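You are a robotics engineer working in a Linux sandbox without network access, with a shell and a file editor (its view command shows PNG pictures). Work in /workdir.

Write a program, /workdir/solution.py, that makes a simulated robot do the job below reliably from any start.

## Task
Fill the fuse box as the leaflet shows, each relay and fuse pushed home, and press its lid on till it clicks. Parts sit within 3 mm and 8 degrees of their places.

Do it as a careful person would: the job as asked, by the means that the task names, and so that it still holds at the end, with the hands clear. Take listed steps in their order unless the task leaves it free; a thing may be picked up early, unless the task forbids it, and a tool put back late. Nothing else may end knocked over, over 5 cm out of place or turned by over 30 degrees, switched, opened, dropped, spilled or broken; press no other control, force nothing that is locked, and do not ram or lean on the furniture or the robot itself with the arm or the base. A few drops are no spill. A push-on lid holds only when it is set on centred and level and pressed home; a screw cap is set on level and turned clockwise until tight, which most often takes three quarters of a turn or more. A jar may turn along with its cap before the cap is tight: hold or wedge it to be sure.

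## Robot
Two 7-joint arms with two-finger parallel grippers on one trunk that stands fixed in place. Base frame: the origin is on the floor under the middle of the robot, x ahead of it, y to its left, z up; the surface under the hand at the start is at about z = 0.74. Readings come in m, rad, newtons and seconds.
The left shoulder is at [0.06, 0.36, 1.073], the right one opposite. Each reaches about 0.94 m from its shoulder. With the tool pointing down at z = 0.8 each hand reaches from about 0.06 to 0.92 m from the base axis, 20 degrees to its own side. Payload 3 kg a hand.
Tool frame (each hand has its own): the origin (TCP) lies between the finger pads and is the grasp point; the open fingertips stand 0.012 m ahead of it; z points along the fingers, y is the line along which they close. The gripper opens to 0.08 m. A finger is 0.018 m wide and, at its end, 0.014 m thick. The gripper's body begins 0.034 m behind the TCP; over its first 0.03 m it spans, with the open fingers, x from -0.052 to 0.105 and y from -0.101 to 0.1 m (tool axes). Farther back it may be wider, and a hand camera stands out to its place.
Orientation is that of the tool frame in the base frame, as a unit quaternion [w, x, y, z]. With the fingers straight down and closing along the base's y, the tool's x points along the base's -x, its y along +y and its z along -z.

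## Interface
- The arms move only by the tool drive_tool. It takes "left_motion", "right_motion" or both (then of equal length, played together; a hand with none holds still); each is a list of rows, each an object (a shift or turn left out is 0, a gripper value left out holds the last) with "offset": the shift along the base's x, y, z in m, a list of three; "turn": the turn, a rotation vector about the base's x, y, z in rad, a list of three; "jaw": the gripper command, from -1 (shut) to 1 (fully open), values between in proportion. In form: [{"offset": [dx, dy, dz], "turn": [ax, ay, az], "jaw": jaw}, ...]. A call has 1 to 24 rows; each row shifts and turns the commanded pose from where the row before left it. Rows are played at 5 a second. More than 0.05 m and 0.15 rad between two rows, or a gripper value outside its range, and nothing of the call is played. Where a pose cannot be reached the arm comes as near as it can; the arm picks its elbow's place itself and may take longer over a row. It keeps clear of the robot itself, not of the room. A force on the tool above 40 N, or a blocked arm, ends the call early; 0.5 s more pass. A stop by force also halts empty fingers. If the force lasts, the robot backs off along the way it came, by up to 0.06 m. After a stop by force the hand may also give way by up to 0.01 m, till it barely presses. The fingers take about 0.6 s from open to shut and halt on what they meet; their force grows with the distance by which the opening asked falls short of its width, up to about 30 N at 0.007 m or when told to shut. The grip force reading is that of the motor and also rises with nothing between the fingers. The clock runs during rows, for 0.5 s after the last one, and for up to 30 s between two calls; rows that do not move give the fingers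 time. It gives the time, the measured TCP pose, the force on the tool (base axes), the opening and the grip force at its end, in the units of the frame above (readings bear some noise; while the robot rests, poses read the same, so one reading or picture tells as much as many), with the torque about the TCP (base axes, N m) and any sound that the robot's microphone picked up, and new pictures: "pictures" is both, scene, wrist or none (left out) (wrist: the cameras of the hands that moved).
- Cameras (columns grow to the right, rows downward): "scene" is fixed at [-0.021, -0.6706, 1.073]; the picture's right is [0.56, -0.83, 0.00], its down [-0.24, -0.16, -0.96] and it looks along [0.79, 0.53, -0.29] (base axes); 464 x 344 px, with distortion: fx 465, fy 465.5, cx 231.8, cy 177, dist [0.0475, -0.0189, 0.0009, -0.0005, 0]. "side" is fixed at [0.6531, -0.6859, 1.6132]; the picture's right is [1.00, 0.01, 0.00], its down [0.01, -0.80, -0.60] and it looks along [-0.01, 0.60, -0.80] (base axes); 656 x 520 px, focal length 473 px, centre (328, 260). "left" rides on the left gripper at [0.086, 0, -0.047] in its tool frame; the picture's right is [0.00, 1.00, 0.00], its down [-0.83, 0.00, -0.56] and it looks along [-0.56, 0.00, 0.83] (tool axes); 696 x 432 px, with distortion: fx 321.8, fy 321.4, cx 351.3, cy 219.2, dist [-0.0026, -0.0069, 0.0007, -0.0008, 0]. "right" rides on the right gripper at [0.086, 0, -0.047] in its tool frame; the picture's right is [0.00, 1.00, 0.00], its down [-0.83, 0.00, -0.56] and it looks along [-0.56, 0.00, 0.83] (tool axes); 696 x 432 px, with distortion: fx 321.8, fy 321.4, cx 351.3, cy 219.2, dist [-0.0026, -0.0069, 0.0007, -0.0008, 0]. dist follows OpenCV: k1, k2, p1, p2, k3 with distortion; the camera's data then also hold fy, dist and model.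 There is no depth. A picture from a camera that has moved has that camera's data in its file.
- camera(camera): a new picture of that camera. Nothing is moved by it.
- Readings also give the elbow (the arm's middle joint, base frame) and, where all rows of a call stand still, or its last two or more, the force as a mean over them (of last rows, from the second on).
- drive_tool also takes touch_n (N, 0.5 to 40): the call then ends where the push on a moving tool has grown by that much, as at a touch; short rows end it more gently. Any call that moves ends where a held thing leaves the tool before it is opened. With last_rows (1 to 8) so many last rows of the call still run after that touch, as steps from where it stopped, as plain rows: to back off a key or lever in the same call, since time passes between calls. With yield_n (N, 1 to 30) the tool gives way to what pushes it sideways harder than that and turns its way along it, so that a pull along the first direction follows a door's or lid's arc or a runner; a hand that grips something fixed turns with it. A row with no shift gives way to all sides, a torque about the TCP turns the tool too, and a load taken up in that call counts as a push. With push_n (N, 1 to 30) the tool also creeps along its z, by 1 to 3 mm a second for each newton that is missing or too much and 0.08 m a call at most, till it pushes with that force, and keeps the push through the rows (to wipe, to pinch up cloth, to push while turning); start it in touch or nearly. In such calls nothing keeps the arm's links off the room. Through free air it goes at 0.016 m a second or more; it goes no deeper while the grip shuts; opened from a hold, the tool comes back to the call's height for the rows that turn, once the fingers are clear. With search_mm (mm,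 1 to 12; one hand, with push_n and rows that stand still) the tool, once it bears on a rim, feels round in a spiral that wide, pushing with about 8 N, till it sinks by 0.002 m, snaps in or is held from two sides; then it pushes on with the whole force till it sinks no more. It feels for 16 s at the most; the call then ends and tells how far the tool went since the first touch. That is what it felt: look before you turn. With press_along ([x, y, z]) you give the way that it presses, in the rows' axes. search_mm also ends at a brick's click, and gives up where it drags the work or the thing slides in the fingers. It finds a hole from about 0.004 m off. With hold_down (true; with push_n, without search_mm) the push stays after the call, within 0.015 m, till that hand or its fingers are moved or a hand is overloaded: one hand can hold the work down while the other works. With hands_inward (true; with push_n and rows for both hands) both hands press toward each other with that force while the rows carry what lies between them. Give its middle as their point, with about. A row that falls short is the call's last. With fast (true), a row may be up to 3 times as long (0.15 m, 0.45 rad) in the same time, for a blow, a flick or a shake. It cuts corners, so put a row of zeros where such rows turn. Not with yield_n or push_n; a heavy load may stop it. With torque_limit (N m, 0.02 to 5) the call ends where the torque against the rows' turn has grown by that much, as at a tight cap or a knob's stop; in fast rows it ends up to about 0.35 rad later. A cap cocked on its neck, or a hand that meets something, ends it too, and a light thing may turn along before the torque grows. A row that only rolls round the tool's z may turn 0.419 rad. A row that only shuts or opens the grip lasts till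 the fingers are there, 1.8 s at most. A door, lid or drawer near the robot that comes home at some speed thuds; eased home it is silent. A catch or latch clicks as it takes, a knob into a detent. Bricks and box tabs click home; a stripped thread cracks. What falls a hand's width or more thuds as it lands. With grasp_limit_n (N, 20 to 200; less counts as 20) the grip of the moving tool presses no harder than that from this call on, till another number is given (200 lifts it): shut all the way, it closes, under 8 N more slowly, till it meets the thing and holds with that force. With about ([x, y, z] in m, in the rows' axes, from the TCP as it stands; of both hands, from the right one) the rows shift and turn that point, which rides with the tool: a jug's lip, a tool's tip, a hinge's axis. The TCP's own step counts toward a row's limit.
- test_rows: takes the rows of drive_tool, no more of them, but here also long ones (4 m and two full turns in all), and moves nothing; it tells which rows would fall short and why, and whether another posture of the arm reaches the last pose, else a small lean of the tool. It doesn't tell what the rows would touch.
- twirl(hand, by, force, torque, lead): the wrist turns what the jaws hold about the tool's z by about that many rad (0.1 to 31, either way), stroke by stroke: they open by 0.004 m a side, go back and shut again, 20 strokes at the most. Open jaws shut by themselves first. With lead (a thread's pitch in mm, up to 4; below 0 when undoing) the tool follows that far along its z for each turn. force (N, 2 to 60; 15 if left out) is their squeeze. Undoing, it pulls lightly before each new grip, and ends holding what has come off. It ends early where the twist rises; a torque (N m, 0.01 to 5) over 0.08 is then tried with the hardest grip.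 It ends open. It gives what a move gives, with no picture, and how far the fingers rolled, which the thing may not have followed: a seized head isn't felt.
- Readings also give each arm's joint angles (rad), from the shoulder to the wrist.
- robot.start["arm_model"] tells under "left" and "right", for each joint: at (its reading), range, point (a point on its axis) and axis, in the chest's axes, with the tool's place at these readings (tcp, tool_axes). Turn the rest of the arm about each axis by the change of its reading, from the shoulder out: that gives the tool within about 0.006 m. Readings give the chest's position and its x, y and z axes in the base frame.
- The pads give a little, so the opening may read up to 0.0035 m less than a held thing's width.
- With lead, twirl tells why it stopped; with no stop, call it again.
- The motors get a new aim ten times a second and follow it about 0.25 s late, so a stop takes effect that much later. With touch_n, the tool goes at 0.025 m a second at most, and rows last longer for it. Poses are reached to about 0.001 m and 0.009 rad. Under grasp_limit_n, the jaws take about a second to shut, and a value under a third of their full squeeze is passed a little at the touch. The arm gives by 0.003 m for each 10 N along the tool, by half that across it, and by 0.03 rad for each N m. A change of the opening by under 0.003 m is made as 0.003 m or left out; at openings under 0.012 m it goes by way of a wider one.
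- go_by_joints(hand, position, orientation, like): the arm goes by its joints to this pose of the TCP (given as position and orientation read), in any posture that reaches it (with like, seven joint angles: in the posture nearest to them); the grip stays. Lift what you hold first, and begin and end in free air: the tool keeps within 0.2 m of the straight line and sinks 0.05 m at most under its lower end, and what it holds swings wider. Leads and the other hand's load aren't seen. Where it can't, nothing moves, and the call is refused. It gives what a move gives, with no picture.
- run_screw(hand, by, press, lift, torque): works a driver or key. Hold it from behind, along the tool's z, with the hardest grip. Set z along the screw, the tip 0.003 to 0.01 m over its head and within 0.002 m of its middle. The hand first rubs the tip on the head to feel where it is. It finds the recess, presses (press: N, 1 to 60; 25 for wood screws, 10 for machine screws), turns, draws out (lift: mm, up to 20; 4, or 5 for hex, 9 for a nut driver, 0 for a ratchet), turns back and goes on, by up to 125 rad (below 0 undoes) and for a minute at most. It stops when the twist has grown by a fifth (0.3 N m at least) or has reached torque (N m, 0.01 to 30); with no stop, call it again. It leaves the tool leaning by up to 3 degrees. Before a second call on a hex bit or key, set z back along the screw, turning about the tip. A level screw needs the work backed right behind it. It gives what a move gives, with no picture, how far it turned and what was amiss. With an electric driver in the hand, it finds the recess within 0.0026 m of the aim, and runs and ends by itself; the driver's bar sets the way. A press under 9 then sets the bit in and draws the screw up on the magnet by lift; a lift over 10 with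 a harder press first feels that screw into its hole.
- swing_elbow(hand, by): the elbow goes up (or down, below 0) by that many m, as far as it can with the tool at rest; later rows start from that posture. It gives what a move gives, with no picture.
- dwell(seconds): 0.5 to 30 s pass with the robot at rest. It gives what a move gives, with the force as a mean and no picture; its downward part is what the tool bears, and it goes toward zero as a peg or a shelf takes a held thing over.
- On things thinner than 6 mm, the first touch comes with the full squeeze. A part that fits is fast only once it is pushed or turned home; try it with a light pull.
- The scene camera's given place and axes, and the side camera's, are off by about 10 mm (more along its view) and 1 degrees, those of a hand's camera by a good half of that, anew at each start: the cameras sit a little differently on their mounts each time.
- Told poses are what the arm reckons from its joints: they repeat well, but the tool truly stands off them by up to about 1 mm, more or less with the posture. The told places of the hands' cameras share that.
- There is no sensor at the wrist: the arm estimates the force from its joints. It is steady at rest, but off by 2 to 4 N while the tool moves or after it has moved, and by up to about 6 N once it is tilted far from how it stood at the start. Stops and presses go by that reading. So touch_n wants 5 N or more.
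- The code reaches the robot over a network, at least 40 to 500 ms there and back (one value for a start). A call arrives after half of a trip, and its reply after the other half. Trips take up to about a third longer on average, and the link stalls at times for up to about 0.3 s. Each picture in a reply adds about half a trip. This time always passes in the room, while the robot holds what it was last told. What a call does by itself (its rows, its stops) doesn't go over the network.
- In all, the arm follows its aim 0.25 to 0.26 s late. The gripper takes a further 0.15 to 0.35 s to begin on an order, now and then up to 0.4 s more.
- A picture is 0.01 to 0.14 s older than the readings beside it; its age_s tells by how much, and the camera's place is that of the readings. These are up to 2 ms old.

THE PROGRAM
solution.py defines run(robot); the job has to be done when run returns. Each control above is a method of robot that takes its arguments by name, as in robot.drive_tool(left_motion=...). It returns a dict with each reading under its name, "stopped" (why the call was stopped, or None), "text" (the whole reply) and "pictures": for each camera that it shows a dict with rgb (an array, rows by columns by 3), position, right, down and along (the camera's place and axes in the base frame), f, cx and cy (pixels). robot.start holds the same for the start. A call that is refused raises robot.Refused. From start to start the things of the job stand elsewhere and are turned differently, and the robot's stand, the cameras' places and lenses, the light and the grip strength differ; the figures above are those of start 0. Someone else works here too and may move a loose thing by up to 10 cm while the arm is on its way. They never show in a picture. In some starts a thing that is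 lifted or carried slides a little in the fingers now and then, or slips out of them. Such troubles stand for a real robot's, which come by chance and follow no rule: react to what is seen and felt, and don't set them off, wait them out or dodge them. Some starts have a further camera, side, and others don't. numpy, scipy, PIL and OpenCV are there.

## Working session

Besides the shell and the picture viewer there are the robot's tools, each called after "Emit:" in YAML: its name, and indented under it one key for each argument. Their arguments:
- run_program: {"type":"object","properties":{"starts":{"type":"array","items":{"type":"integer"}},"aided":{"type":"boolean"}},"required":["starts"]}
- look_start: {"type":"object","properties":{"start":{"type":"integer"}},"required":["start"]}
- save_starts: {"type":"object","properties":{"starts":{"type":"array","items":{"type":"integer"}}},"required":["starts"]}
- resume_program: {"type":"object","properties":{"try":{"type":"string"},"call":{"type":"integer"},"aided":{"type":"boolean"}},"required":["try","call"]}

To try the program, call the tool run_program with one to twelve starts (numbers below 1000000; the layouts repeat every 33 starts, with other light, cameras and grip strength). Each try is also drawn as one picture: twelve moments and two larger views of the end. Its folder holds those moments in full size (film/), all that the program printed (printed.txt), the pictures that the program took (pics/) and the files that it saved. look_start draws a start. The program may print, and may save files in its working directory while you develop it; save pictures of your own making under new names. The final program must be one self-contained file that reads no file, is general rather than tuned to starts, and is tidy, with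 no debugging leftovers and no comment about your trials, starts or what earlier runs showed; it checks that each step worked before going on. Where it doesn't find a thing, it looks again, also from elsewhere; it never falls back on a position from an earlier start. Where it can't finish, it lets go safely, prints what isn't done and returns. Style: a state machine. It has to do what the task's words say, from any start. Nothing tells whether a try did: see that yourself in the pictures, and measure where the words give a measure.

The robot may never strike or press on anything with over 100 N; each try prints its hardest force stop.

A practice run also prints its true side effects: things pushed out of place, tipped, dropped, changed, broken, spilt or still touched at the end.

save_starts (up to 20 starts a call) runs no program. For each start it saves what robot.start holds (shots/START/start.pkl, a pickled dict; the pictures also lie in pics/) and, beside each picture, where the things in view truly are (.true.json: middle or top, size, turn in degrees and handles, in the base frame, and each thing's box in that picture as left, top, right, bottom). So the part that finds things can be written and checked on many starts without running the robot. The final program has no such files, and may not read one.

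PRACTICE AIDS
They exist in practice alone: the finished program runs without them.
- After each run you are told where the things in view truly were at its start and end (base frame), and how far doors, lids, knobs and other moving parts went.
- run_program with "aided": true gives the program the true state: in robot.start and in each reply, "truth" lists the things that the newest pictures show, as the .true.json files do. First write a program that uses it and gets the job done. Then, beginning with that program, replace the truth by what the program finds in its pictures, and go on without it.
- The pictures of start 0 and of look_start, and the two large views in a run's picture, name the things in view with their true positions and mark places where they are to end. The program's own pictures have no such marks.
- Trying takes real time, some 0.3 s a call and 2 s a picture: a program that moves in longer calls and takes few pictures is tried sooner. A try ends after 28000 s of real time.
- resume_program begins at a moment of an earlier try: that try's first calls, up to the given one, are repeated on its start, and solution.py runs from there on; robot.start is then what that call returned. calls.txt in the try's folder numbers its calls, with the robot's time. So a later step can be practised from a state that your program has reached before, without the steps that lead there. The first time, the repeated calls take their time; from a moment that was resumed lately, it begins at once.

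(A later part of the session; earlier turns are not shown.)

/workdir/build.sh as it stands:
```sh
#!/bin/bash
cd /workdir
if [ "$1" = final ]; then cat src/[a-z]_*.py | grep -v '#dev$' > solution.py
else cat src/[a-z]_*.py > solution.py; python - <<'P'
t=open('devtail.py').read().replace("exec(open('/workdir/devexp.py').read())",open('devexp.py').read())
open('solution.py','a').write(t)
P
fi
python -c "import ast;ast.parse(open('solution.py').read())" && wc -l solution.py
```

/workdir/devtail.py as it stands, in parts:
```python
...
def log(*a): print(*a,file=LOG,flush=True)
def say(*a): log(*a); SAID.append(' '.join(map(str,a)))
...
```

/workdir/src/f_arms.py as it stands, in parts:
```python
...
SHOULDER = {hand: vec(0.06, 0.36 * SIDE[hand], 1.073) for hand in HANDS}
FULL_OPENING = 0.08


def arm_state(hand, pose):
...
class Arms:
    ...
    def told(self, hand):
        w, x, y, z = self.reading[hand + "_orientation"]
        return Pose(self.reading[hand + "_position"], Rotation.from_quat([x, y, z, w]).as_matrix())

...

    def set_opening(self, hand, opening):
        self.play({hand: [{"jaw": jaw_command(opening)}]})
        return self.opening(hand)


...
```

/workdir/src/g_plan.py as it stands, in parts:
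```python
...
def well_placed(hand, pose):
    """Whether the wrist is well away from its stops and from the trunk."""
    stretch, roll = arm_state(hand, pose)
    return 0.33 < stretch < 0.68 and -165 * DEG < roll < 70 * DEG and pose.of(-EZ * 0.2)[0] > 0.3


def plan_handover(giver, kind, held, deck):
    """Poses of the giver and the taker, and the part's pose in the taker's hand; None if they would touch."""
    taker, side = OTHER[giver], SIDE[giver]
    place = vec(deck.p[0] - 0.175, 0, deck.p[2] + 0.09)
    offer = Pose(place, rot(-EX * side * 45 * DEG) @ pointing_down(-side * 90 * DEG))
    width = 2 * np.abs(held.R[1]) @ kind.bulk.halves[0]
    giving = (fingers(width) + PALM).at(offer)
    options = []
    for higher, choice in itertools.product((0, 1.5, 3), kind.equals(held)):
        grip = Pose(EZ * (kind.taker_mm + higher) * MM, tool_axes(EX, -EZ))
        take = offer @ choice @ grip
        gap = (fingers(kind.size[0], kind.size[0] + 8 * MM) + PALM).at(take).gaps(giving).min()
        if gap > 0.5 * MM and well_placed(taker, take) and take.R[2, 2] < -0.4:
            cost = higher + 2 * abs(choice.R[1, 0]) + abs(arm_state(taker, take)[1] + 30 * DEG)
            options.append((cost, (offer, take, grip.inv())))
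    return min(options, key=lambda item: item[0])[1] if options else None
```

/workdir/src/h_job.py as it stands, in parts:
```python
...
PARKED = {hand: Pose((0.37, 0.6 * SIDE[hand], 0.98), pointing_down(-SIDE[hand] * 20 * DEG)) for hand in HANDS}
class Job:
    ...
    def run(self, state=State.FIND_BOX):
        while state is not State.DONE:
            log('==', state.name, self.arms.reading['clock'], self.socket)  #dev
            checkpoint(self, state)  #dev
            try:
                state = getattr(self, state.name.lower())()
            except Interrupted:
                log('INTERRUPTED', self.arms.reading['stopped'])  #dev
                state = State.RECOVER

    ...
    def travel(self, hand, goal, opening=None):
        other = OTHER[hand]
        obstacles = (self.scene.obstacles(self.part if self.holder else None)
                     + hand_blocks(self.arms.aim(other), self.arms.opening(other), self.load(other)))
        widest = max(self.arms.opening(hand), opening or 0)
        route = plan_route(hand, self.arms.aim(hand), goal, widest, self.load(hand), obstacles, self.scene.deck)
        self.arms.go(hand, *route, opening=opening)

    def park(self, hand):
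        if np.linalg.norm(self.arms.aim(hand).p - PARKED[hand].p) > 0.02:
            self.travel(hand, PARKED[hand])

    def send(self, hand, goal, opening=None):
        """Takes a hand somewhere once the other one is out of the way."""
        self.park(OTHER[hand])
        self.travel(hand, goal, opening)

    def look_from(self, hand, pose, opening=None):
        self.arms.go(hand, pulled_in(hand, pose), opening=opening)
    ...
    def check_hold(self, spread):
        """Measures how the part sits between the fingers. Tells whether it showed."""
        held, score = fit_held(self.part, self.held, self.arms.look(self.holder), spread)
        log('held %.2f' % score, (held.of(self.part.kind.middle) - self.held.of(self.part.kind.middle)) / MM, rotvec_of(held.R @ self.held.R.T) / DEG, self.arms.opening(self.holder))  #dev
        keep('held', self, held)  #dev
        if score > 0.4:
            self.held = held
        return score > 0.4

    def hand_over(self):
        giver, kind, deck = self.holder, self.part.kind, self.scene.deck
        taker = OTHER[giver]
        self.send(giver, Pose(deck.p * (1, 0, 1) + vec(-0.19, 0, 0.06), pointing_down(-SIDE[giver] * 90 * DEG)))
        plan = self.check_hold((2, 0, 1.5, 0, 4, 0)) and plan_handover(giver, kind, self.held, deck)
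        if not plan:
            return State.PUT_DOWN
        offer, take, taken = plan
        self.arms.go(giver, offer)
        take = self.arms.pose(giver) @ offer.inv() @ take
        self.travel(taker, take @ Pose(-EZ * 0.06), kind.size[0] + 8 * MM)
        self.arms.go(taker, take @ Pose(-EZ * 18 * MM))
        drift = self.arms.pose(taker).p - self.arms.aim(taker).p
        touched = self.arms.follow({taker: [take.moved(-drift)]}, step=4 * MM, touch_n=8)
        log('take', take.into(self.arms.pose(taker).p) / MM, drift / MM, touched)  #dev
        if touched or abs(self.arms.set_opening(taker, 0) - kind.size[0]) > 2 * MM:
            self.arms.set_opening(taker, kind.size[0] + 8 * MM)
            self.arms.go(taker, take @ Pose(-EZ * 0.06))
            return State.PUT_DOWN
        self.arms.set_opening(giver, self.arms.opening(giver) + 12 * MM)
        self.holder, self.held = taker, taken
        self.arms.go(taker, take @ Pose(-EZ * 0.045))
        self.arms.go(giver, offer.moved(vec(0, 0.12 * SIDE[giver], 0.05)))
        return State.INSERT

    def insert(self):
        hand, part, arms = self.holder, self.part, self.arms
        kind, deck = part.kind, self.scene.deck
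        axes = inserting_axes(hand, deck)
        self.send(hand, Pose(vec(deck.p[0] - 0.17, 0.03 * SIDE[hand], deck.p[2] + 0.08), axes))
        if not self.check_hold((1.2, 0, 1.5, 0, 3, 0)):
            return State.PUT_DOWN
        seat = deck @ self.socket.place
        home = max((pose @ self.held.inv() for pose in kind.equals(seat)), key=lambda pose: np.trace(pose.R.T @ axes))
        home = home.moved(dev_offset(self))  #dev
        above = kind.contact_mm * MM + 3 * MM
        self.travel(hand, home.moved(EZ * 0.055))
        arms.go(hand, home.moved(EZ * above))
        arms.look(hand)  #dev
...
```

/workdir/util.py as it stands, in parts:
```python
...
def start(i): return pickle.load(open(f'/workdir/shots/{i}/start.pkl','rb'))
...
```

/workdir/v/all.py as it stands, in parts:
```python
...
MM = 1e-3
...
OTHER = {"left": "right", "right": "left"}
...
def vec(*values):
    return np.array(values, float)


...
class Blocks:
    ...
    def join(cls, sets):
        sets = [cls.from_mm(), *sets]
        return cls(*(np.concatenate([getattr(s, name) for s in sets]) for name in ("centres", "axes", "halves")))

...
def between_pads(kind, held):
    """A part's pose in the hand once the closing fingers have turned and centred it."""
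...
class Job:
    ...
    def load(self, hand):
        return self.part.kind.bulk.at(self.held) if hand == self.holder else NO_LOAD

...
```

View /workdir/v/a.png

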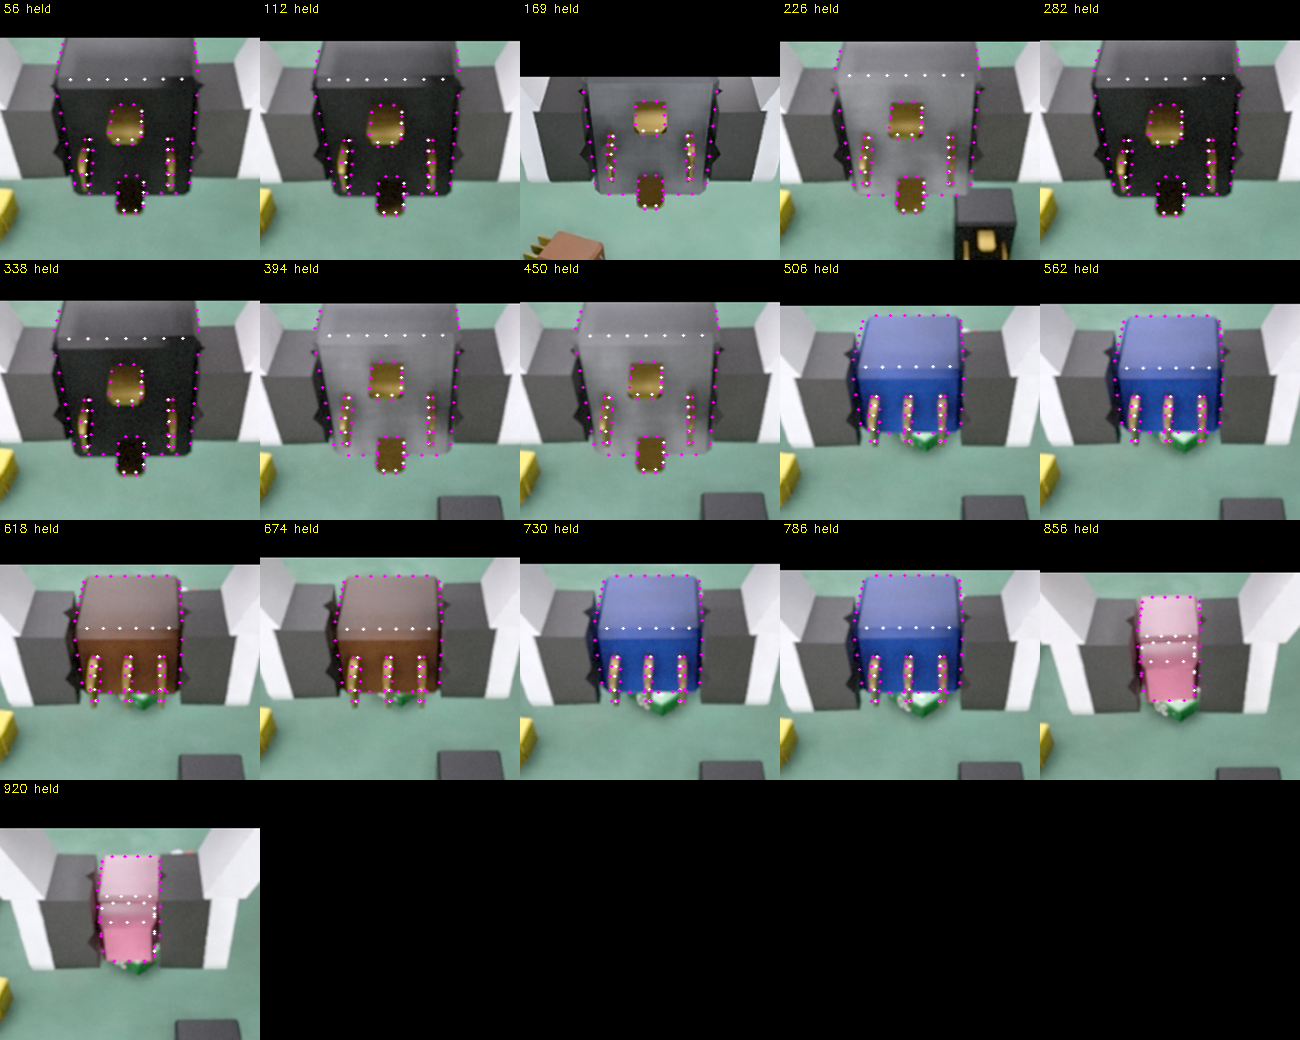

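```bash
cd /workdir && grep -n -B6 -A8 -m1 INTERRUPTED runs/011_start30/log.txt | cut -c1-330; grep -c INTERR runs/011_start30/log.txt; head -5 runs/011_start30/calls.txt | cut -c1-200
```

```text
1431-      #933 r 4 t1264 [476.4 -212.7 816.7] F [-2.3 1.000 0.0] w13.3 q [2.2, -0.8, -1.9, 2.4, -1.2, 0.9, -2.1]  
1432-== HAND_OVER 1263.6 green cartridge fuse (socket at 0, -21 mm)
1433-      #934 r 14 t1267 [391.2 -2.0 850.4] F [-1.200 -1.8 -1.8] w13.3 q [2.7, -0.6, -2.0, 2.4, -0.9, 0.7, -0.1]  
1434-held 0.82 [-1.064 0.000 0.533] [-0.000 3.5 0.000] 0.0133
1435-== PUT_DOWN 1267.1 green cartridge fuse (socket at 0, -21 mm)
1436-      #936 r 5 t1270 [387.8 117.7 827.0] F [0.100 -0.900 1.5] w13.3 q [2.9, -1.7, -1.6, 2.0, -1.7, 1.6, 0.2]  
1437:INTERRUPTED None
1438-== RECOVER 1269.5 green cartridge fuse (socket at 0, -21 mm)
1439-      #937 l 1 t1270 [368.6 595.1 1007.3] F [0.0 0.0 -2.0] w23.2 q [-1.2, -0.5, 0.5, 2.7, 0.3, 0.9, -1.2]  
1440-      #938 r 1 t1271 [389.6 116.6 857.6] F [-1.6 -0.400 0.700] w13.3 q [2.9, -1.6, -1.6, 2.0, -1.6, 1.5, 0.2]  
1441-== PUT_DOWN 1271.3 green cartridge fuse (socket at 0, -21 mm)
1442-      #939 l 1 t1272 [369.9 597.3 978.8] F [0.800 -0.300 -1.200] w23.2 q [-1.2, -0.4, 0.6, 2.7, 0.3, 0.8, -1.2]  
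1443-      #940 r 2 t1273 [389.6 116.6 857.5] F [-0.700 -0.600 -0.200] w13.3 q [2.9, -1.6, -1.6, 2.0, -1.6, 1.5, 0.2]  
1444-INTERRUPTED None
1445-== RECOVER 1273.2 green cartridge fuse (socket at 0, -21 mm)
21
1 2.6 s drive_tool
2 2.7 s camera
3 2.9 s camera
4 8.0 s drive_tool
5 10.4 s drive_tool
```

```bash
cd /workdir && grep '^      #' runs/011_start30/log.txt | head -29 | awk '{$1=$1};1' | sed -E 's/F \[[^]]*\] //' | cut -c1-110; python - <<'E'
import pickle,json
s=pickle.load(open('shots/0/start.pkl','rb'))
print(json.dumps(s['arm_model']['right'])[:1500]); print([k for k in s])
E
```

```text
#1 l 6 t3 [420.5 199.4 1060.0] w80.2 q [0.4, -0.6, 0.1, 2.7, 0.1, 0.8, -0.1]
#1 r 6 t3 [420.3 -200.5 1059.4] w80.2 q [0.3, -0.6, 0.1, 2.7, 0.1, 0.8, -0.1]
#4 l 10 t8 [369.5 600.5 980.2] w80.2 q [-0.1, -0.4, -0.6, 2.7, -0.3, 0.8, -0.8]
#4 r 10 t8 [369.9 -599.9 979.5] w80.2 q [-0.2, -0.4, -0.5, 2.7, -0.2, 0.8, -0.8]
#5 l 9 t10 [460.6 234.6 1042.8] w80.2 q [0.2, -0.4, 0.1, 2.5, 0.0, 1.0, 0.3]
#7 l 13 t14 [575.7 206.4 990.8] w80.2 q [0.3, 0.2, 0.1, 2.1, -0.5, 1.1, -0.9]
#9 l 6 t16 [575.4 -53.3 990.6] w80.2 q [0.6, 0.6, 0.2, 1.4, -0.4, 1.5, -0.7]
#11 l 13 t19 [420.1 34.2 976.5] w80.2 q [0.5, 0.1, 0.2, 2.2, 0.2, 1.2, 0.6]
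#13 l 5 t22 [567.2 -95.8 924.9] w80.2 q [0.6, 0.5, 0.1, 1.7, -0.2, 0.8, 0.8]
#15 l 7 t25 [611.0 -82.7 926.6] w50.2 q [0.5, 0.7, 0.1, 1.5, 0.2, 1.1, 1.2]
#17 l 13 t29 [566.4 -133.4 920.0] w50.2 q [0.8, 0.8, 0.2, 1.3, -0.5, 1.3, 0.2]
#19 l 8 t32 [596.4 -56.1 923.0] w80.2 q [0.2, 0.6, 0.5, 1.8, -0.2, 0.7, -0.9]
#21 l 5 t34 [596.8 -127.0 925.4] w80.2 q [0.6, 0.9, 0.3, 1.0, -0.4, 1.5, -0.6]
#23 l 19 t39 [370.8 599.6 980.8] w80.2 q [-0.2, -0.4, -0.4, 2.7, -0.2, 0.8, -0.9]
#24 r 5 t41 [462.6 -424.4 1042.8] w80.2 q [-0.0, -0.4, -0.1, 2.6, -0.1, 1.0, -0.1]
#26 r 13 t44 [576.7 -395.8 990.7] w80.2 q [0.1, 0.0, -0.1, 2.3, -0.5, 0.9, -1.2]
#28 r 6 t46 [576.3 -136.4 990.2] w80.2 q [0.4, 0.3, 0.2, 1.9, -0.4, 1.2, -0.8]
#30 r 13 t50 [421.0 -224.7 976.6] w80.2 q [0.2, -0.2, 0.1, 2.5, 0.1, 1.2, 0.2]
#32 r 5 t52 [567.7 -93.9 925.9] w80.2 q [0.4, 0.2, 0.1, 2.2, -0.1, 0.6, 0.6]
#34 r 7 t54 [611.9 -107.2 927.1] w50.2 q [0.3, 0.4, 0.1, 1.9, 0.2, 1.0, 0.9]
#36 r 13 t58 [568.0 -57.8 919.4] w50.2 q [0.5, 0.4, 0.2, 1.9, -0.5, 1.0, 0.1]
#38 r 8 t60 [596.7 -135.0 922.0] w80.2 q [-0.0, 0.3, 0.4, 2.1, 0.1, 0.7, -1.3]
#40 r 5 t63 [596.2 -63.2 924.4] w80.2 q [0.3, 0.5, 0.3, 1.8, -0.5, 1.1, -0.7]
#42 r 15 t68 [371.2 -598.5 979.2] w80.2 q [-0.3, -0.4, -0.4, 2.7, -0.2, 0.8, -0.9]
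#43 r 9 t70 [722.7 -397.6 991.9] w80.2 q [0.0, 0.4, -0.1, 1.7, 0.0, 1.0, -0.1]
#45 r 7 t73 [746.0 -487.9 992.0] w80.2 q [-0.2, 0.5, 0.0, 1.5, -0.0, 1.1, -1.0]
#47 r 9 t94 [369.8 -598.2 978.5] w80.2 q [-0.4, -0.3, -0.2, 2.7, -0.1, 0.8, -0.9]
#48 l 16 t98 [721.8 5.7 819.6] w39.9 q [0.5, 1.0, 0.0, 1.3, -0.0, 0.9, 0.7]
#50 l 1 t101 [723.4 7.2 806.4] w39.9 q [0.5, 1.0, 0.0, 1.2, -0.0, 0.9, 0.6]
{"at": [0.20403, -0.21782, 0.12305, 2.36265, 0.03194, 0.99484, 0.30892], "range": [[-2.86234, 2.86234], [-1.72788, 1.72788], [-2.86234, 2.86234], [0.10472, 3.03687], [-2.86234, 2.86234], [-0.57596, 3.12414], [-3.64774, 2.07694]], "point": [[0.06, -0.36, 0.0], [0.06, -0.36, 0.0], [-0.0069, -0.3738, 0.3085], [0.0694, -0.3477, 0.3262], [0.4185, -0.2343, 0.1864], [0.4185, -0.2343, 0.1864], [0.5024, -0.2077, 0.0795]], "axis": [[0.0, 0.0, 1.0], [-0.2027, 0.9792, 0.0], [-0.2116, -0.0438, 0.9764], [-0.3184, 0.9476, -0.0265], [0.7997, 0.2535, -0.5442], [-0.302, 0.9533, 0.0003], [0.0004, 0.0004, -1.0]], "slides": [false, false, false, false, false, false, false], "tcp": [0.5024, -0.2077, -0.0205], "tool_axes": [[-1.0, 0.0022, -0.0004], [0.0022, 1.0, 0.0004], [0.0004, 0.0004, -1.0]]}
['stopped', 'text', 'clock', 'left_position', 'left_orientation', 'left_force', 'left_torque', 'left_gripper_width', 'left_grasp_force', 'left_joint angles', 'left_elbow', 'right_position', 'right_orientation', 'right_force', 'right_torque', 'right_gripper_width', 'right_grasp_force', 'right_joint angles', 'right_elbow', 'chest position', 'chest axes', 'pictures', 'arm_model']
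```

```bash
cd /workdir && grep '^      #[0-9]* r' runs/011_start30/log.txt | sed -n '17,200p' | awk '{$1=$1};1' | sed -E 's/F \[[^]]*\] //' | cut -c1-90 | awk 'NR<=4 || NR%5==0' | head -30; grep '^      #[0-9]* l' runs/011_start30/log.txt | awk 'NR%45==0' | awk '{$1=$1};1' | sed -E 's/F \[[^]]*\] //' | cut -c1-90
```

```text
#163 r 1 t246 [422.5 -13.9 804.1] w39.9 q [0.5, 0.4, 0.3, 2.4, -0.3, 0.4, -1.0]
#164 r 1 t246 [422.5 -13.6 788.9] w39.9 q [0.5, 0.4, 0.3, 2.4, -0.3, 0.4, -1.0]
#165 r 8 t249 [421.6 -16.9 759.3] w39.9 q [0.5, 0.5, 0.2, 2.3, -0.4, 0.3, -0.9]
#166 r 1 t250 [421.5 -17.0 759.3] w27.4 q [0.5, 0.5, 0.2, 2.3, -0.4, 0.3, -0.9]
#167 r 4 t252 [422.2 -16.5 818.9] w27.4 q [0.4, 0.4, 0.3, 2.4, -0.3, 0.4, -1.0]
#173 r 1 t260 [390.6 1.331 759.0] w37.2 q [0.7, 0.5, 0.1, 2.4, -0.1, 0.3, 0.4]
#838 r 1 t1112 [390.9 -375.9 786.3] w26.2 q [0.6, 0.2, -0.6, 2.7, 0.6, 0.5, -3.1]
#843 r 2 t1121 [313.5 -91.0 767.7] w12.9 q [1.0, 0.3, -0.2, 2.6, 0.5, 0.5, -2.9]
#893 r 20 t1198 [336.5 -96.4 821.3] w23.2 q [1.2, 0.1, -0.4, 2.8, 0.2, 0.3, -2.2]
#930 r 1 t1259 [473.4 -213.9 787.1] w25.8 q [2.2, -0.8, -2.0, 2.4, -1.3, 0.9, -2.0]
#936 r 5 t1270 [387.8 117.7 827.0] w13.3 q [2.9, -1.7, -1.6, 2.0, -1.7, 1.6, 0.2]
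#946 r 1 t1278 [390.6 117.4 916.2] w13.3 q [2.9, -1.4, -1.5, 2.0, -1.4, 1.5, 0.2]
#956 r 4 t1288 [390.8 122.4 964.3] w13.3 q [2.9, -1.1, -1.6, 2.0, -1.2, 1.4, 0.1]
#966 r 1 t1297 [393.0 126.5 1035.4] w12.9 q [2.8, -0.9, -1.6, 1.9, -0.9, 1.3, 0.0]
#976 r 6 t1307 [391.6 134.3 1045.5] w12.9 q [2.9, -0.9, -1.6, 1.9, -0.9, 1.3, -0.0]
#986 r 1 t1316 [393.3 136.1 1102.2] w12.9 q [2.9, -0.8, -1.5, 1.8, -0.8, 1.4, -0.1]
#996 r 7 t1325 [393.1 141.0 1114.1] w12.9 q [2.9, -0.6, -1.6, 1.8, -0.6, 1.3, -0.2]
#1006 r 1 t1335 [394.8 139.9 1194.9] w12.9 q [2.9, -0.5, -1.6, 1.6, -0.5, 1.4, -0.3]
#1016 r 8 t1345 [397.7 145.5 1130.6] w12.9 q [2.9, -0.7, -1.6, 1.8, -0.7, 1.3, -0.1]
#86 l 2 t147 [366.1 -61.2 773.1] w27.4 q [0.6, 0.5, 0.3, 2.3, -0.5, 0.4, -0.3]
#138 l 4 t211 [365.5 -59.3 819.3] w27.4 q [0.4, 0.4, 0.5, 2.3, -0.4, 0.5, -0.3]
#206 l 1 t308 [410.7 32.0 804.4] w40.3 q [-0.2, 0.5, 0.8, 2.4, -0.9, 0.5, 0.1]
#258 l 1 t372 [412.1 30.8 758.6] w37.2 q [-0.0, 0.6, 0.7, 2.3, -1.0, 0.4, 0.2]
#311 l 2 t437 [365.0 -29.9 818.6] w27.4 q [-0.1, 0.6, 0.9, 2.3, -0.8, 0.6, -0.1]
#363 l 1 t500 [365.9 -30.9 758.6] w27.4 q [0.1, 0.7, 0.7, 2.3, -1.0, 0.5, 0.0]
#416 l 1 t564 [413.5 30.0 804.1] w40.3 q [-0.1, 0.5, 0.8, 2.4, -0.8, 0.5, 0.1]
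#468 l 1 t629 [414.9 30.7 760.0] w37.2 q [0.0, 0.6, 0.6, 2.3, -0.9, 0.4, 0.2]
#521 l 6 t698 [390.4 120.6 813.3] w22.0 q [-0.3, 0.3, 0.8, 2.7, -0.7, 0.3, 0.2]
#573 l 1 t766 [414.6 120.0 754.2] w22.0 q [-0.2, 0.5, 0.6, 2.5, -1.0, 0.3, -0.2]
#626 l 1 t838 [338.1 64.8 798.6] w35.3 q [-0.1, 0.4, 0.8, 2.6, -0.8, 0.3, -0.2]
#678 l 1 t905 [339.8 59.9 756.0] w32.3 q [0.1, 0.5, 0.5, 2.6, -1.0, 0.2, -0.0]
#731 l 3 t970 [389.0 119.7 813.9] w22.0 q [-0.3, 0.3, 0.8, 2.7, -0.6, 0.3, -0.5]
#783 l 1 t1040 [389.5 120.7 753.5] w22.0 q [0.0, 0.5, 0.4, 2.6, -0.9, 0.2, -0.3]
#848 l 16 t1134 [300.4 -93.2 812.6] w26.2 q [-0.9, -0.8, 2.1, 2.3, 1.1, 0.8, 0.5]
#907 l 3 t1223 [339.8 -92.1 812.2] w12.9 q [-1.3, -0.6, 2.4, 2.2, 0.8, 0.6, -1.1]
#991 l 1 t1320 [369.4 597.1 979.0] w23.2 q [-1.2, -0.4, 0.6, 2.7, 0.3, 0.8, -1.2]
```

```bash
cd /workdir && python - <<'E'
s=open('src/f_arms.py').read()
s=s.replace('''    def set_opening(self''','''    def twist(self, hand):
        """How far the upper arm is wound round; the arm picks that by itself as it goes."""
        return abs(self.reading[hand + "_joint angles"][2])

    def unwind(self, hand):
        """Brings the elbow back up. The hand has to stand in free air."""
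        goal = self.ordered[hand]
        x, y, z, w = Rotation.from_matrix(goal.R).as_quat().tolist()
        try:
            self.reading = self.robot.go_by_joints(hand=hand, position=goal.p.tolist(), orientation=[w, x, y, z],
                                                   like=EASY_POSTURE)
        except self.robot.Refused as refusal:  #dev
            say('REFUSED', refusal)  #dev
        except self.robot.Refused:
            return
        self.ordered[hand] = self.told(hand)
        log('unwind', hand, self.reading[hand + "_joint angles"], (self.told(hand).p - goal.p) / MM, self.reading['stopped'])  #dev

    def set_opening(self''')
s=s.replace('FULL_OPENING = 0.08\n','FULL_OPENING = 0.08\nEASY_POSTURE = [-0.4, -0.35, -0.2, 2.7, -0.1, 0.8, -0.9]\n')
open('src/f_arms.py','w').write(s)
s=open('src/h_job.py').read()
s=s.replace('''            self.travel(hand, PARKED[hand])
''','''            self.travel(hand, PARKED[hand])
        if self.arms.twist(hand) > 0.8:
            self.arms.unwind(hand)
''')
s=s.replace('''        self.park(OTHER[hand])
        self.travel(hand, goal, opening)''','''        self.park(OTHER[hand])
        if self.arms.twist(hand) > 1.4 and hand != self.holder:
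            self.park(hand)
        self.travel(hand, goal, opening)''')
s=s.replace('''            except Interrupted:
                log('INTERRUPTED', self.arms.reading['stopped'])  #dev''','''            except Interrupted:
                say('INTERRUPTED', state.name, NCALL[0], str(self.arms.reading['stopped'])[:90])  #dev''')
s=s.replace("self.check_hold((2, 0, 1.5, 0, 4, 0))","self.check_hold((2, 0.5, 1.5, 0, 4, 0))").replace("self.check_hold((1.2, 0, 1.5, 0, 3, 0))","self.check_hold((1.2, 0.5, 1.5, 0, 3, 0))")
s=s.replace("            self.held = held\n","            self.held = between_pads(self.part.kind, held)\n")
open('src/h_job.py','w').write(s)
s=open('src/g_plan.py').read()
s=s.replace("return 0.33 < stretch","return 0.3 < stretch").replace("[0] > 0.3\n","[0] > 0.28\n").replace("place = vec(deck.p[0] - 0.175, 0,","place = vec(max(deck.p[0] - 0.175, 0.445), 0,")
open('src/g_plan.py','w').write(s)
E
cat > devexp.py <<'E'
def checkpoint(job,state):
    if job.socket and job.tries[job.socket]>4 or job.tries['recover']>3: raise RuntimeError('dev abort')
E
./build.sh
```

```text
1665 solution.py
```

Emit:
run_program:
  starts: [30,28]

```text
start 30: the program ran to its end; ended at 1329 s after 779 calls; force stops 0; side effects: none; picture: runs/012_start30/film.png
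truly, at the start (base frame, m): square relay middle [0.742, 0.119, 0.754], turned 43.0 degrees; square relay middle [0.42, -0.011, 0.754], turned -69.0 degrees; square relay middle [0.726, 0.008, 0.754], turned -173.0 degrees; square relay middle [0.714, -0.207, 0.754], turned -97.0 degrees; narrow relay middle [0.704, 0.231, 0.748], turned -19.0 degrees; narrow relay middle [0.35, 0.065, 0.748], turned 68.0 degrees; narrow relay middle [0.652, 0.276, 0.748], turned -98.0 degrees; cartridge fuse middle [0.389, -0.372, 0.746], turned 148.0 degrees; cartridge fuse middle [0.469, -0.214, 0.746], turned 5.0 degrees; cartridge fuse middle [0.473, -0.084, 0.747], turned 172.0 degrees; cartridge fuse middle [0.613, -0.536, 0.746], turned -130.0 degrees; cartridge fuse middle [0.629, -0.462, 0.746], turned -11.0 degrees; maxi fuse middle [0.37, -0.232, 0.744], turned -58.0 degrees; maxi fuse middle [0.692, -0.298, 0.744], turned 84.0 degrees; maxi fuse middle [0.396, -0.135, 0.744], turned -132.0 degrees; maxi fuse middle [0.625, -0.254, 0.749], turned 90.0 degrees
truly, at the end (base frame, m): square relay middle [0.631, -0.13, 0.809], turned 179.0 degrees; square relay middle [0.629, -0.074, 0.798], turned -180.0 degrees; square relay middle [0.63, -0.02, 0.798], turned 180.0 degrees; square relay middle [0.63, -0.182, 0.798], turned -180.0 degrees; narrow relay middle [0.585, -0.005, 0.798], turned 0.0 degrees; narrow relay middle [0.584, -0.027, 0.805], turned 2.0 degrees; narrow relay middle [0.585, -0.064, 0.8], turned -180.0 degrees; cartridge fuse middle [0.585, -0.097, 0.796], turned 180.0 degrees; cartridge fuse middle [0.585, -0.122, 0.796], turned 180.0 degrees; cartridge fuse middle [0.586, -0.147, 0.796], turned 180.0 degrees; cartridge fuse middle [0.585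, -0.171, 0.797], turned 180.0 degrees; cartridge fuse middle [0.585, -0.197, 0.796], turned 180.0 degrees; maxi fuse middle [0.541, -0.011, 0.795], turned -180.0 degrees; maxi fuse middle [0.541, -0.047, 0.795], turned -180.0 degrees; maxi fuse middle [0.541, -0.155, 0.795], turned -180.0 degrees; maxi fuse middle [0.541, -0.119, 0.795], turned 0.0 degrees
seated 18 snaps 15 clock 1329.3 real 1398 ['SEAT black square relay (socket at 44, -27 mm) 0', 'SEAT brown narrow relay (socket at 0, 66 mm) 0', 'SEAT blue narrow relay (socket at 0, 37 mm) 0']

start 28: the program ran to its end; ended at 1284 s after 733 calls; force stops 0; side effects: none; picture: runs/012_start28/film.png
truly, at the start (base frame, m): square relay middle [0.645, 0.425, 0.754], turned -19.0 degrees; square relay middle [0.634, 0.156, 0.761], turned 91.0 degrees; square relay middle [0.785, 0.149, 0.754], turned -136.0 degrees; square relay middle [0.558, 0.231, 0.754], turned -152.0 degrees; narrow relay middle [0.539, 0.151, 0.75], turned 178.0 degrees; narrow relay middle [0.795, 0.265, 0.748], turned -30.0 degrees; narrow relay middle [0.534, 0.356, 0.748], turned 77.0 degrees; cartridge fuse middle [0.515, -0.226, 0.746], turned 58.0 degrees; cartridge fuse middle [0.548, -0.172, 0.746], turned -141.0 degrees; cartridge fuse middle [0.757, -0.163, 0.746], turned 131.0 degrees; cartridge fuse middle [0.731, -0.247, 0.746], turned 94.0 degrees; cartridge fuse middle [0.7, -0.399, 0.746], turned 120.0 degrees; maxi fuse middle [0.577, -0.357, 0.747], turned -138.0 degrees; maxi fuse middle [0.495, -0.046, 0.744], turned 26.0 degrees; maxi fuse middle [0.793, 0.012, 0.744], turned 63.0 degrees; maxi fuse middle [0.793, -0.066, 0.744], turned -59.0 degrees
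truly, at the end (base frame, m): square relay middle [0.679, -0.028, 0.798], turned 179.0 degrees; square relay middle [0.679, -0.081, 0.798], turned 90.0 degrees; square relay middle [0.68, 0.08, 0.798], turned 180.0 degrees; square relay middle [0.679, 0.027, 0.799], turned 180.0 degrees; narrow relay middle [0.635, 0.036, 0.798], turned 180.0 degrees; narrow relay middle [0.635, 0.065, 0.798], turned 0.0 degrees; narrow relay middle [0.636, 0.095, 0.798], turned 0.0 degrees; cartridge fuse middle [0.635, 0.003, 0.796], turned 180.0 degrees; cartridge fuse middle [0.635, -0.097, 0.796], turned 179.0 degrees; cartridge fuse middle [0.635, -0.047, 0.796], turned 179.0 degrees; cartridge fuse middle [0.635, -0.071, 0.796], turned 180.0 degrees; cartridge fuse middle [0.635, -0.017, 0.799], turned 180.0 degrees; maxi fuse middle [0.591, 0.09, 0.795], turned 180.0 degrees; maxi fuse middle [0.605, 0.05, 0.794], turned -1.0 degrees; maxi fuse middle [0.793, 0.012, 0.744], turned 63.0 degrees; maxi fuse middle [0.438, 0.024, 0.755], turned -12.0 degrees
seated 15 snaps 13 clock 1283.2 real 1294 ['INTERRUPTED PUT_DOWN 184 stopped in row 1 (left hand): the held thing left the tool; the commanded pose is now the ', 'SEAT green cartridge fuse (socket at 0, -21 mm) 0', 'SEAT yellow maxi fuse (socket at -44, 54 mm) 0', 'INTERRUPTED INSERT 681 stopped in row 4 (left hand): the held thing left the tool; the commanded pose is now the ', 'Traceback (most recent call last):\n  File "solution.py", line 1663, in run\n    try: job.run()\n         ~~~~~~~^^\n  File "solution.py", line 1341, in run\n    checkpoint(self, state)  #dev\n    ~~~~~~~~~~^^^^^^^^^^^^^\n  File "solution.py", line 1659, in checkpoint\n    if job.socket and job.tries[job.socket]>4 or job.tries[\'recover\']>3: raise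 RuntimeError(\'dev abort\')\n                                                                         ^^^^^^^^^^^^^^^^^^^^^^^^^^^^^^^\nRuntimeError: dev abort\n']
```

```bash
cd /workdir && cat > lg.py <<'E'
import sys,re,numpy as np
for run in sys.argv[1:]:
    L=open(f'runs/{run}/log.txt').read().split('\n'); P=[]; held=[]; take=''
    for l in L:
        if l.startswith('held'): held.append(l[5:])
        if l.startswith('take'): take=l
        if l.startswith('  push'): P.append([float(x) for x in re.findall(r'-?\d+\.?\d*',l)[:8]])
        if l.startswith('SEAT'):
            A=np.array(P); h=[float(x) for x in re.findall(r'-?\d+\.?\d*',held[-1])]
            print(' '.join(l.split()[1:3])[:13].ljust(13),l[-1],'h%.2f x%4.1f y%4.1f z%4.1f p%4.1f'%(h[0],h[1],h[2],h[3],h[5]),'|',' '.join('%.0f/%.0f'%(a[3],a[6]) for a in A),'| xy %.1f %.1f F %.0f %.0f'%(*A[-1,1:3],*A[-1,4:6])); P=[]
E
python lg.py 012_start30 012_start28; python - <<'E'
import re,collections
for run in ('012_start30','012_start28'):
    S=[(l.split()[1],float(l.split()[2])) for l in open(f'/workdir/runs/{run}/log.txt') if l.startswith('==')]
    T=collections.Counter();N=collections.Counter()
    for (a,t),(b,u) in zip(S,S[1:]): T[a]+=u-t;N[a]+=1
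    print({k:(N[k],round(T[k])) for k in T})
E
grep unwind runs/012_start*/log.txt | cut -c1-150 | head
```

```text
black square  1 h0.70 x-2.0 y 0.6 z 1.5 p 1.7 | 12/-1 10/2 9/5 7/8 6/12 5/15 1/15 | xy 3.4 2.2 F -3 0
grey square   1 h0.65 x-1.1 y-0.1 z 0.4 p-2.3 | 12/-0 11/3 8/3 7/5 6/10 4/14 1/14 | xy 0.1 -0.4 F -4 1
black square  0 h0.75 x-2.1 y 0.4 z 0.7 p-3.0 | 11/1 10/3 10/9 10/15 10/20 10/26 10/32 | xy 3.5 2.3 F -9 -3
grey square   1 h0.65 x 0.5 y-0.2 z 0.1 p-2.4 | 12/-1 10/1 8/5 7/7 6/10 5/14 2/12 | xy -0.0 1.1 F -3 1
blue narrow   1 h0.77 x 2.1 y-0.2 z-1.3 p-1.5 | 12/-2 10/4 8/7 6/9 6/13 2/8 | xy -0.4 0.9 F -4 -0
brown narrow  0 h0.73 x-1.2 y-0.0 z 2.2 p-1.8 | 12/-0 10/2 10/10 10/17 10/23 10/30 10/36 | xy -0.3 2.1 F -8 -5
blue narrow   0 h0.80 x 3.7 y 0.1 z-3.7 p-4.3 | 12/0 11/3 8/5 7/9 6/13 6/17 4/20 4/26 4/32 | xy 0.0 -1.2 F -10 11
pink cartridg 1 h0.67 x 0.7 y-0.1 z-0.8 p-1.9 | 8/-2 7/2 6/6 4/10 3/12 -1/11 | xy 0.3 -3.2 F -5 1
green cartrid 1 h0.62 x 1.3 y 0.1 z 0.0 p-2.9 | 9/1 7/3 6/8 5/10 1/8 | xy -0.0 1.4 F -3 2
yellow cartri 1 h0.63 x 0.7 y 0.3 z 1.4 p-1.3 | 9/-2 8/4 6/10 5/13 0/7 | xy 0.1 1.3 F -1 0
pink cartridg 1 h0.80 x-0.7 y-0.2 z-1.0 p 0.0 | 12/1 8/1 7/5 6/8 4/10 -0/8 | xy -2.0 2.5 F -6 3
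green cartrid 1 h0.66 x 1.0 y 0.0 z 1.1 p-1.5 | 9/0 7/3 7/8 5/10 5/14 1/12 | xy 1.5 1.2 F -4 5
red maxi      1 h0.79 x 0.2 y-0.0 z-0.8 p 0.8 | 13/-0 11/2 9/6 6/4 5/9 4/12 -0/12 | xy 0.2 1.1 F -5 -1
yellow maxi   1 h0.67 x 1.2 y 0.2 z 1.4 p 1.9 | 13/1 11/1 9/6 6/4 6/7 5/12 0/14 | xy 0.0 -0.1 F -4 -2
green maxi    1 h0.58 x 0.8 y 0.5 z 0.7 p-3.3 | 12/-0 10/1 8/4 6/5 5/8 4/12 0/12 | xy -0.7 -0.9 F -3 1
blue maxi     1 h0.69 x 0.4 y 0.5 z-1.0 p-1.9 | 12/-2 12/4 7/3 6/7 6/10 2/10 1/14 | xy -1.1 -0.8 F -6 4
green maxi    1 h0.62 x 1.4 y 0.2 z-2.0 p 0.7 | 14/-2 13/2 13/7 9/4 6/6 6/11 5/15 1/12 | xy 1.5 0.4 F -3 3
orange maxi   1 h0.67 x 2.0 y 0.1 z-2.0 p 0.8 | 15/-1 12/0 12/6 12/11 12/17 5/9 4/12 -0/9 | xy 1.3 -0.7 F 2 0
black square  1 h0.68 x-2.2 y 0.2 z 0.7 p 1.6 | 12/2 11/8 11/13 11/17 11/22 11/26 0/16 | xy -0.1 3.5 F 1 4
grey square   1 h0.71 x 0.6 y-0.1 z 3.1 p-0.4 | 11/1 10/3 7/4 5/6 5/9 3/14 -0/13 | xy -1.0 2.7 F -3 0
black square  1 h0.80 x-2.1 y-0.2 z 2.4 p-3.1 | 12/0 10/1 10/6 10/10 10/15 10/19 10/25 -0/14 -1/17 | xy 1.3 -2.7 F -2 -1
grey square   1 h0.68 x-0.9 y-0.0 z 1.2 p-2.2 | 12/1 9/4 8/7 7/9 5/12 5/16 1/12 | xy 0.7 -0.2 F -2 1
blue narrow   1 h0.77 x 2.3 y 0.0 z-2.8 p-2.7 | 13/2 11/2 10/8 7/8 6/12 6/15 1/13 | xy 0.5 -0.3 F -2 -1
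brown narrow  1 h0.73 x-2.9 y-0.2 z 2.9 p 5.2 | 14/2 10/2 9/4 8/7 6/9 5/14 4/18 -0/14 | xy 0.8 0.8 F -4 -2
blue narrow   1 h0.78 x 2.3 y 0.2 z-1.9 p-1.5 | 12/2 11/6 8/7 7/11 6/15 3/13 2/15 | xy 1.2 -0.4 F -5 4
pink cartridg 1 h0.75 x 2.0 y-0.1 z-0.1 p 3.1 | 9/1 8/4 8/10 5/11 4/15 0/14 | xy 0.9 -2.0 F -6 -4
green cartrid 0 h0.69 x 0.8 y 0.1 z-0.1 p-0.3 | 10/7 10/13 10/18 10/24 9/29 9/34 | xy 3.0 -1.5 F -8 7
yellow cartri 1 h0.64 x-0.8 y 0.3 z 0.5 p-2.7 | 8/3 6/8 6/12 4/13 -0/9 | xy 0.9 -1.7 F -4 2
pink cartridg 1 h0.76 x 0.6 y-0.2 z-0.6 p-2.6 | 9/-0 7/4 6/8 5/11 4/14 -1/13 | xy -1.3 1.0 F -4 -1
green cartrid 1 h0.68 x-0.7 y 0.1 z 0.3 p-1.4 | 7/2 5/5 5/9 3/12 2/15 -2/15 | xy 1.2 1.0 F -7 4
red maxi      1 h0.80 x-0.5 y 0.1 z-0.6 p 1.5 | 12/0 11/5 9/7 6/7 5/12 2/8 0/14 | xy 1.1 2.5 F -3 4
yellow maxi   0 h0.67 x 1.7 y 0.1 z-2.2 p 4.0 | 15/7 14/13 14/18 14/24 14/28 13/33 | xy 1.8 0.9 F -8 4
green maxi    1 h0.66 x 0.5 y-0.3 z-1.9 p-0.2 | 13/-0 11/3 10/6 7/7 6/12 5/16 0/14 | xy 0.5 0.5 F -3 -2
{'FIND_BOX': (1, 3), 'CALIBRATE': (1, 64), 'SURVEY': (1, 6), 'CHOOSE': (29, 0), 'APPROACH': (28, 222), 'PICK': (26, 233), 'HAND_OVER': (18, 293), 'INSERT': (18, 429), 'PUT_DOWN': (8, 72), 'INSPECT': (1, 0)}
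{'FIND_BOX': (1, 2), 'CALIBRATE': (1, 69), 'SURVEY': (1, 6), 'CHOOSE': (29, 0), 'APPROACH': (28, 204), 'PICK': (26, 230), 'HAND_OVER': (17, 288), 'INSERT': (17, 392), 'PUT_DOWN': (10, 74), 'RECOVER': (2, 0), 'SEARCH': (3, 18)}
runs/012_start28/log.txt:unwind left [-0.442, -0.346, -0.227, 2.69, -0.105, 0.794, -0.929] [-0.069 -0.362 -0.130] None
runs/012_start28/log.txt:unwind left [-0.452, -0.34, -0.211, 2.684, -0.103, 0.798, -0.927] [0.441 0.244 0.259] None
runs/012_start28/log.txt:unwind right [-0.443, -0.344, -0.223, 2.686, -0.103, 0.792, -0.927] [0.051 -0.423 -0.217] None
runs/012_start28/log.txt:unwind right [-0.449, -0.342, -0.215, 2.686, -0.103, 0.794, -0.93] [0.167 0.319 0.245] None
runs/012_start28/log.txt:unwind left [-0.447, -0.349, -0.216, 2.691, -0.105, 0.791, -0.93] [-0.208 0.322 0.117] None
runs/012_start28/log.txt:unwind left [-0.452, -0.347, -0.215, 2.69, -0.099, 0.796, -0.934] [-0.456 0.059 0.185] None
runs/012_start28/log.txt:unwind right [-0.447, -0.342, -0.22, 2.688, -0.106, 0.791, -0.93] [-0.089 -0.192 -0.232] None
runs/012_start28/log.txt:unwind left [-0.454, -0.347, -0.211, 2.69, -0.105, 0.796, -0.923] [-0.467 0.040 0.301] None
runs/012_start28/log.txt:unwind right [-0.45, -0.342, -0.215, 2.686, -0.101, 0.794, -0.932] [-0.020 0.483 0.359] None
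runs/012_start28/log.txt:unwind right [-0.443, -0.34, -0.222, 2.684, -0.106, 0.798, -0.927] [-0.113 0.378 -0.152] None
```

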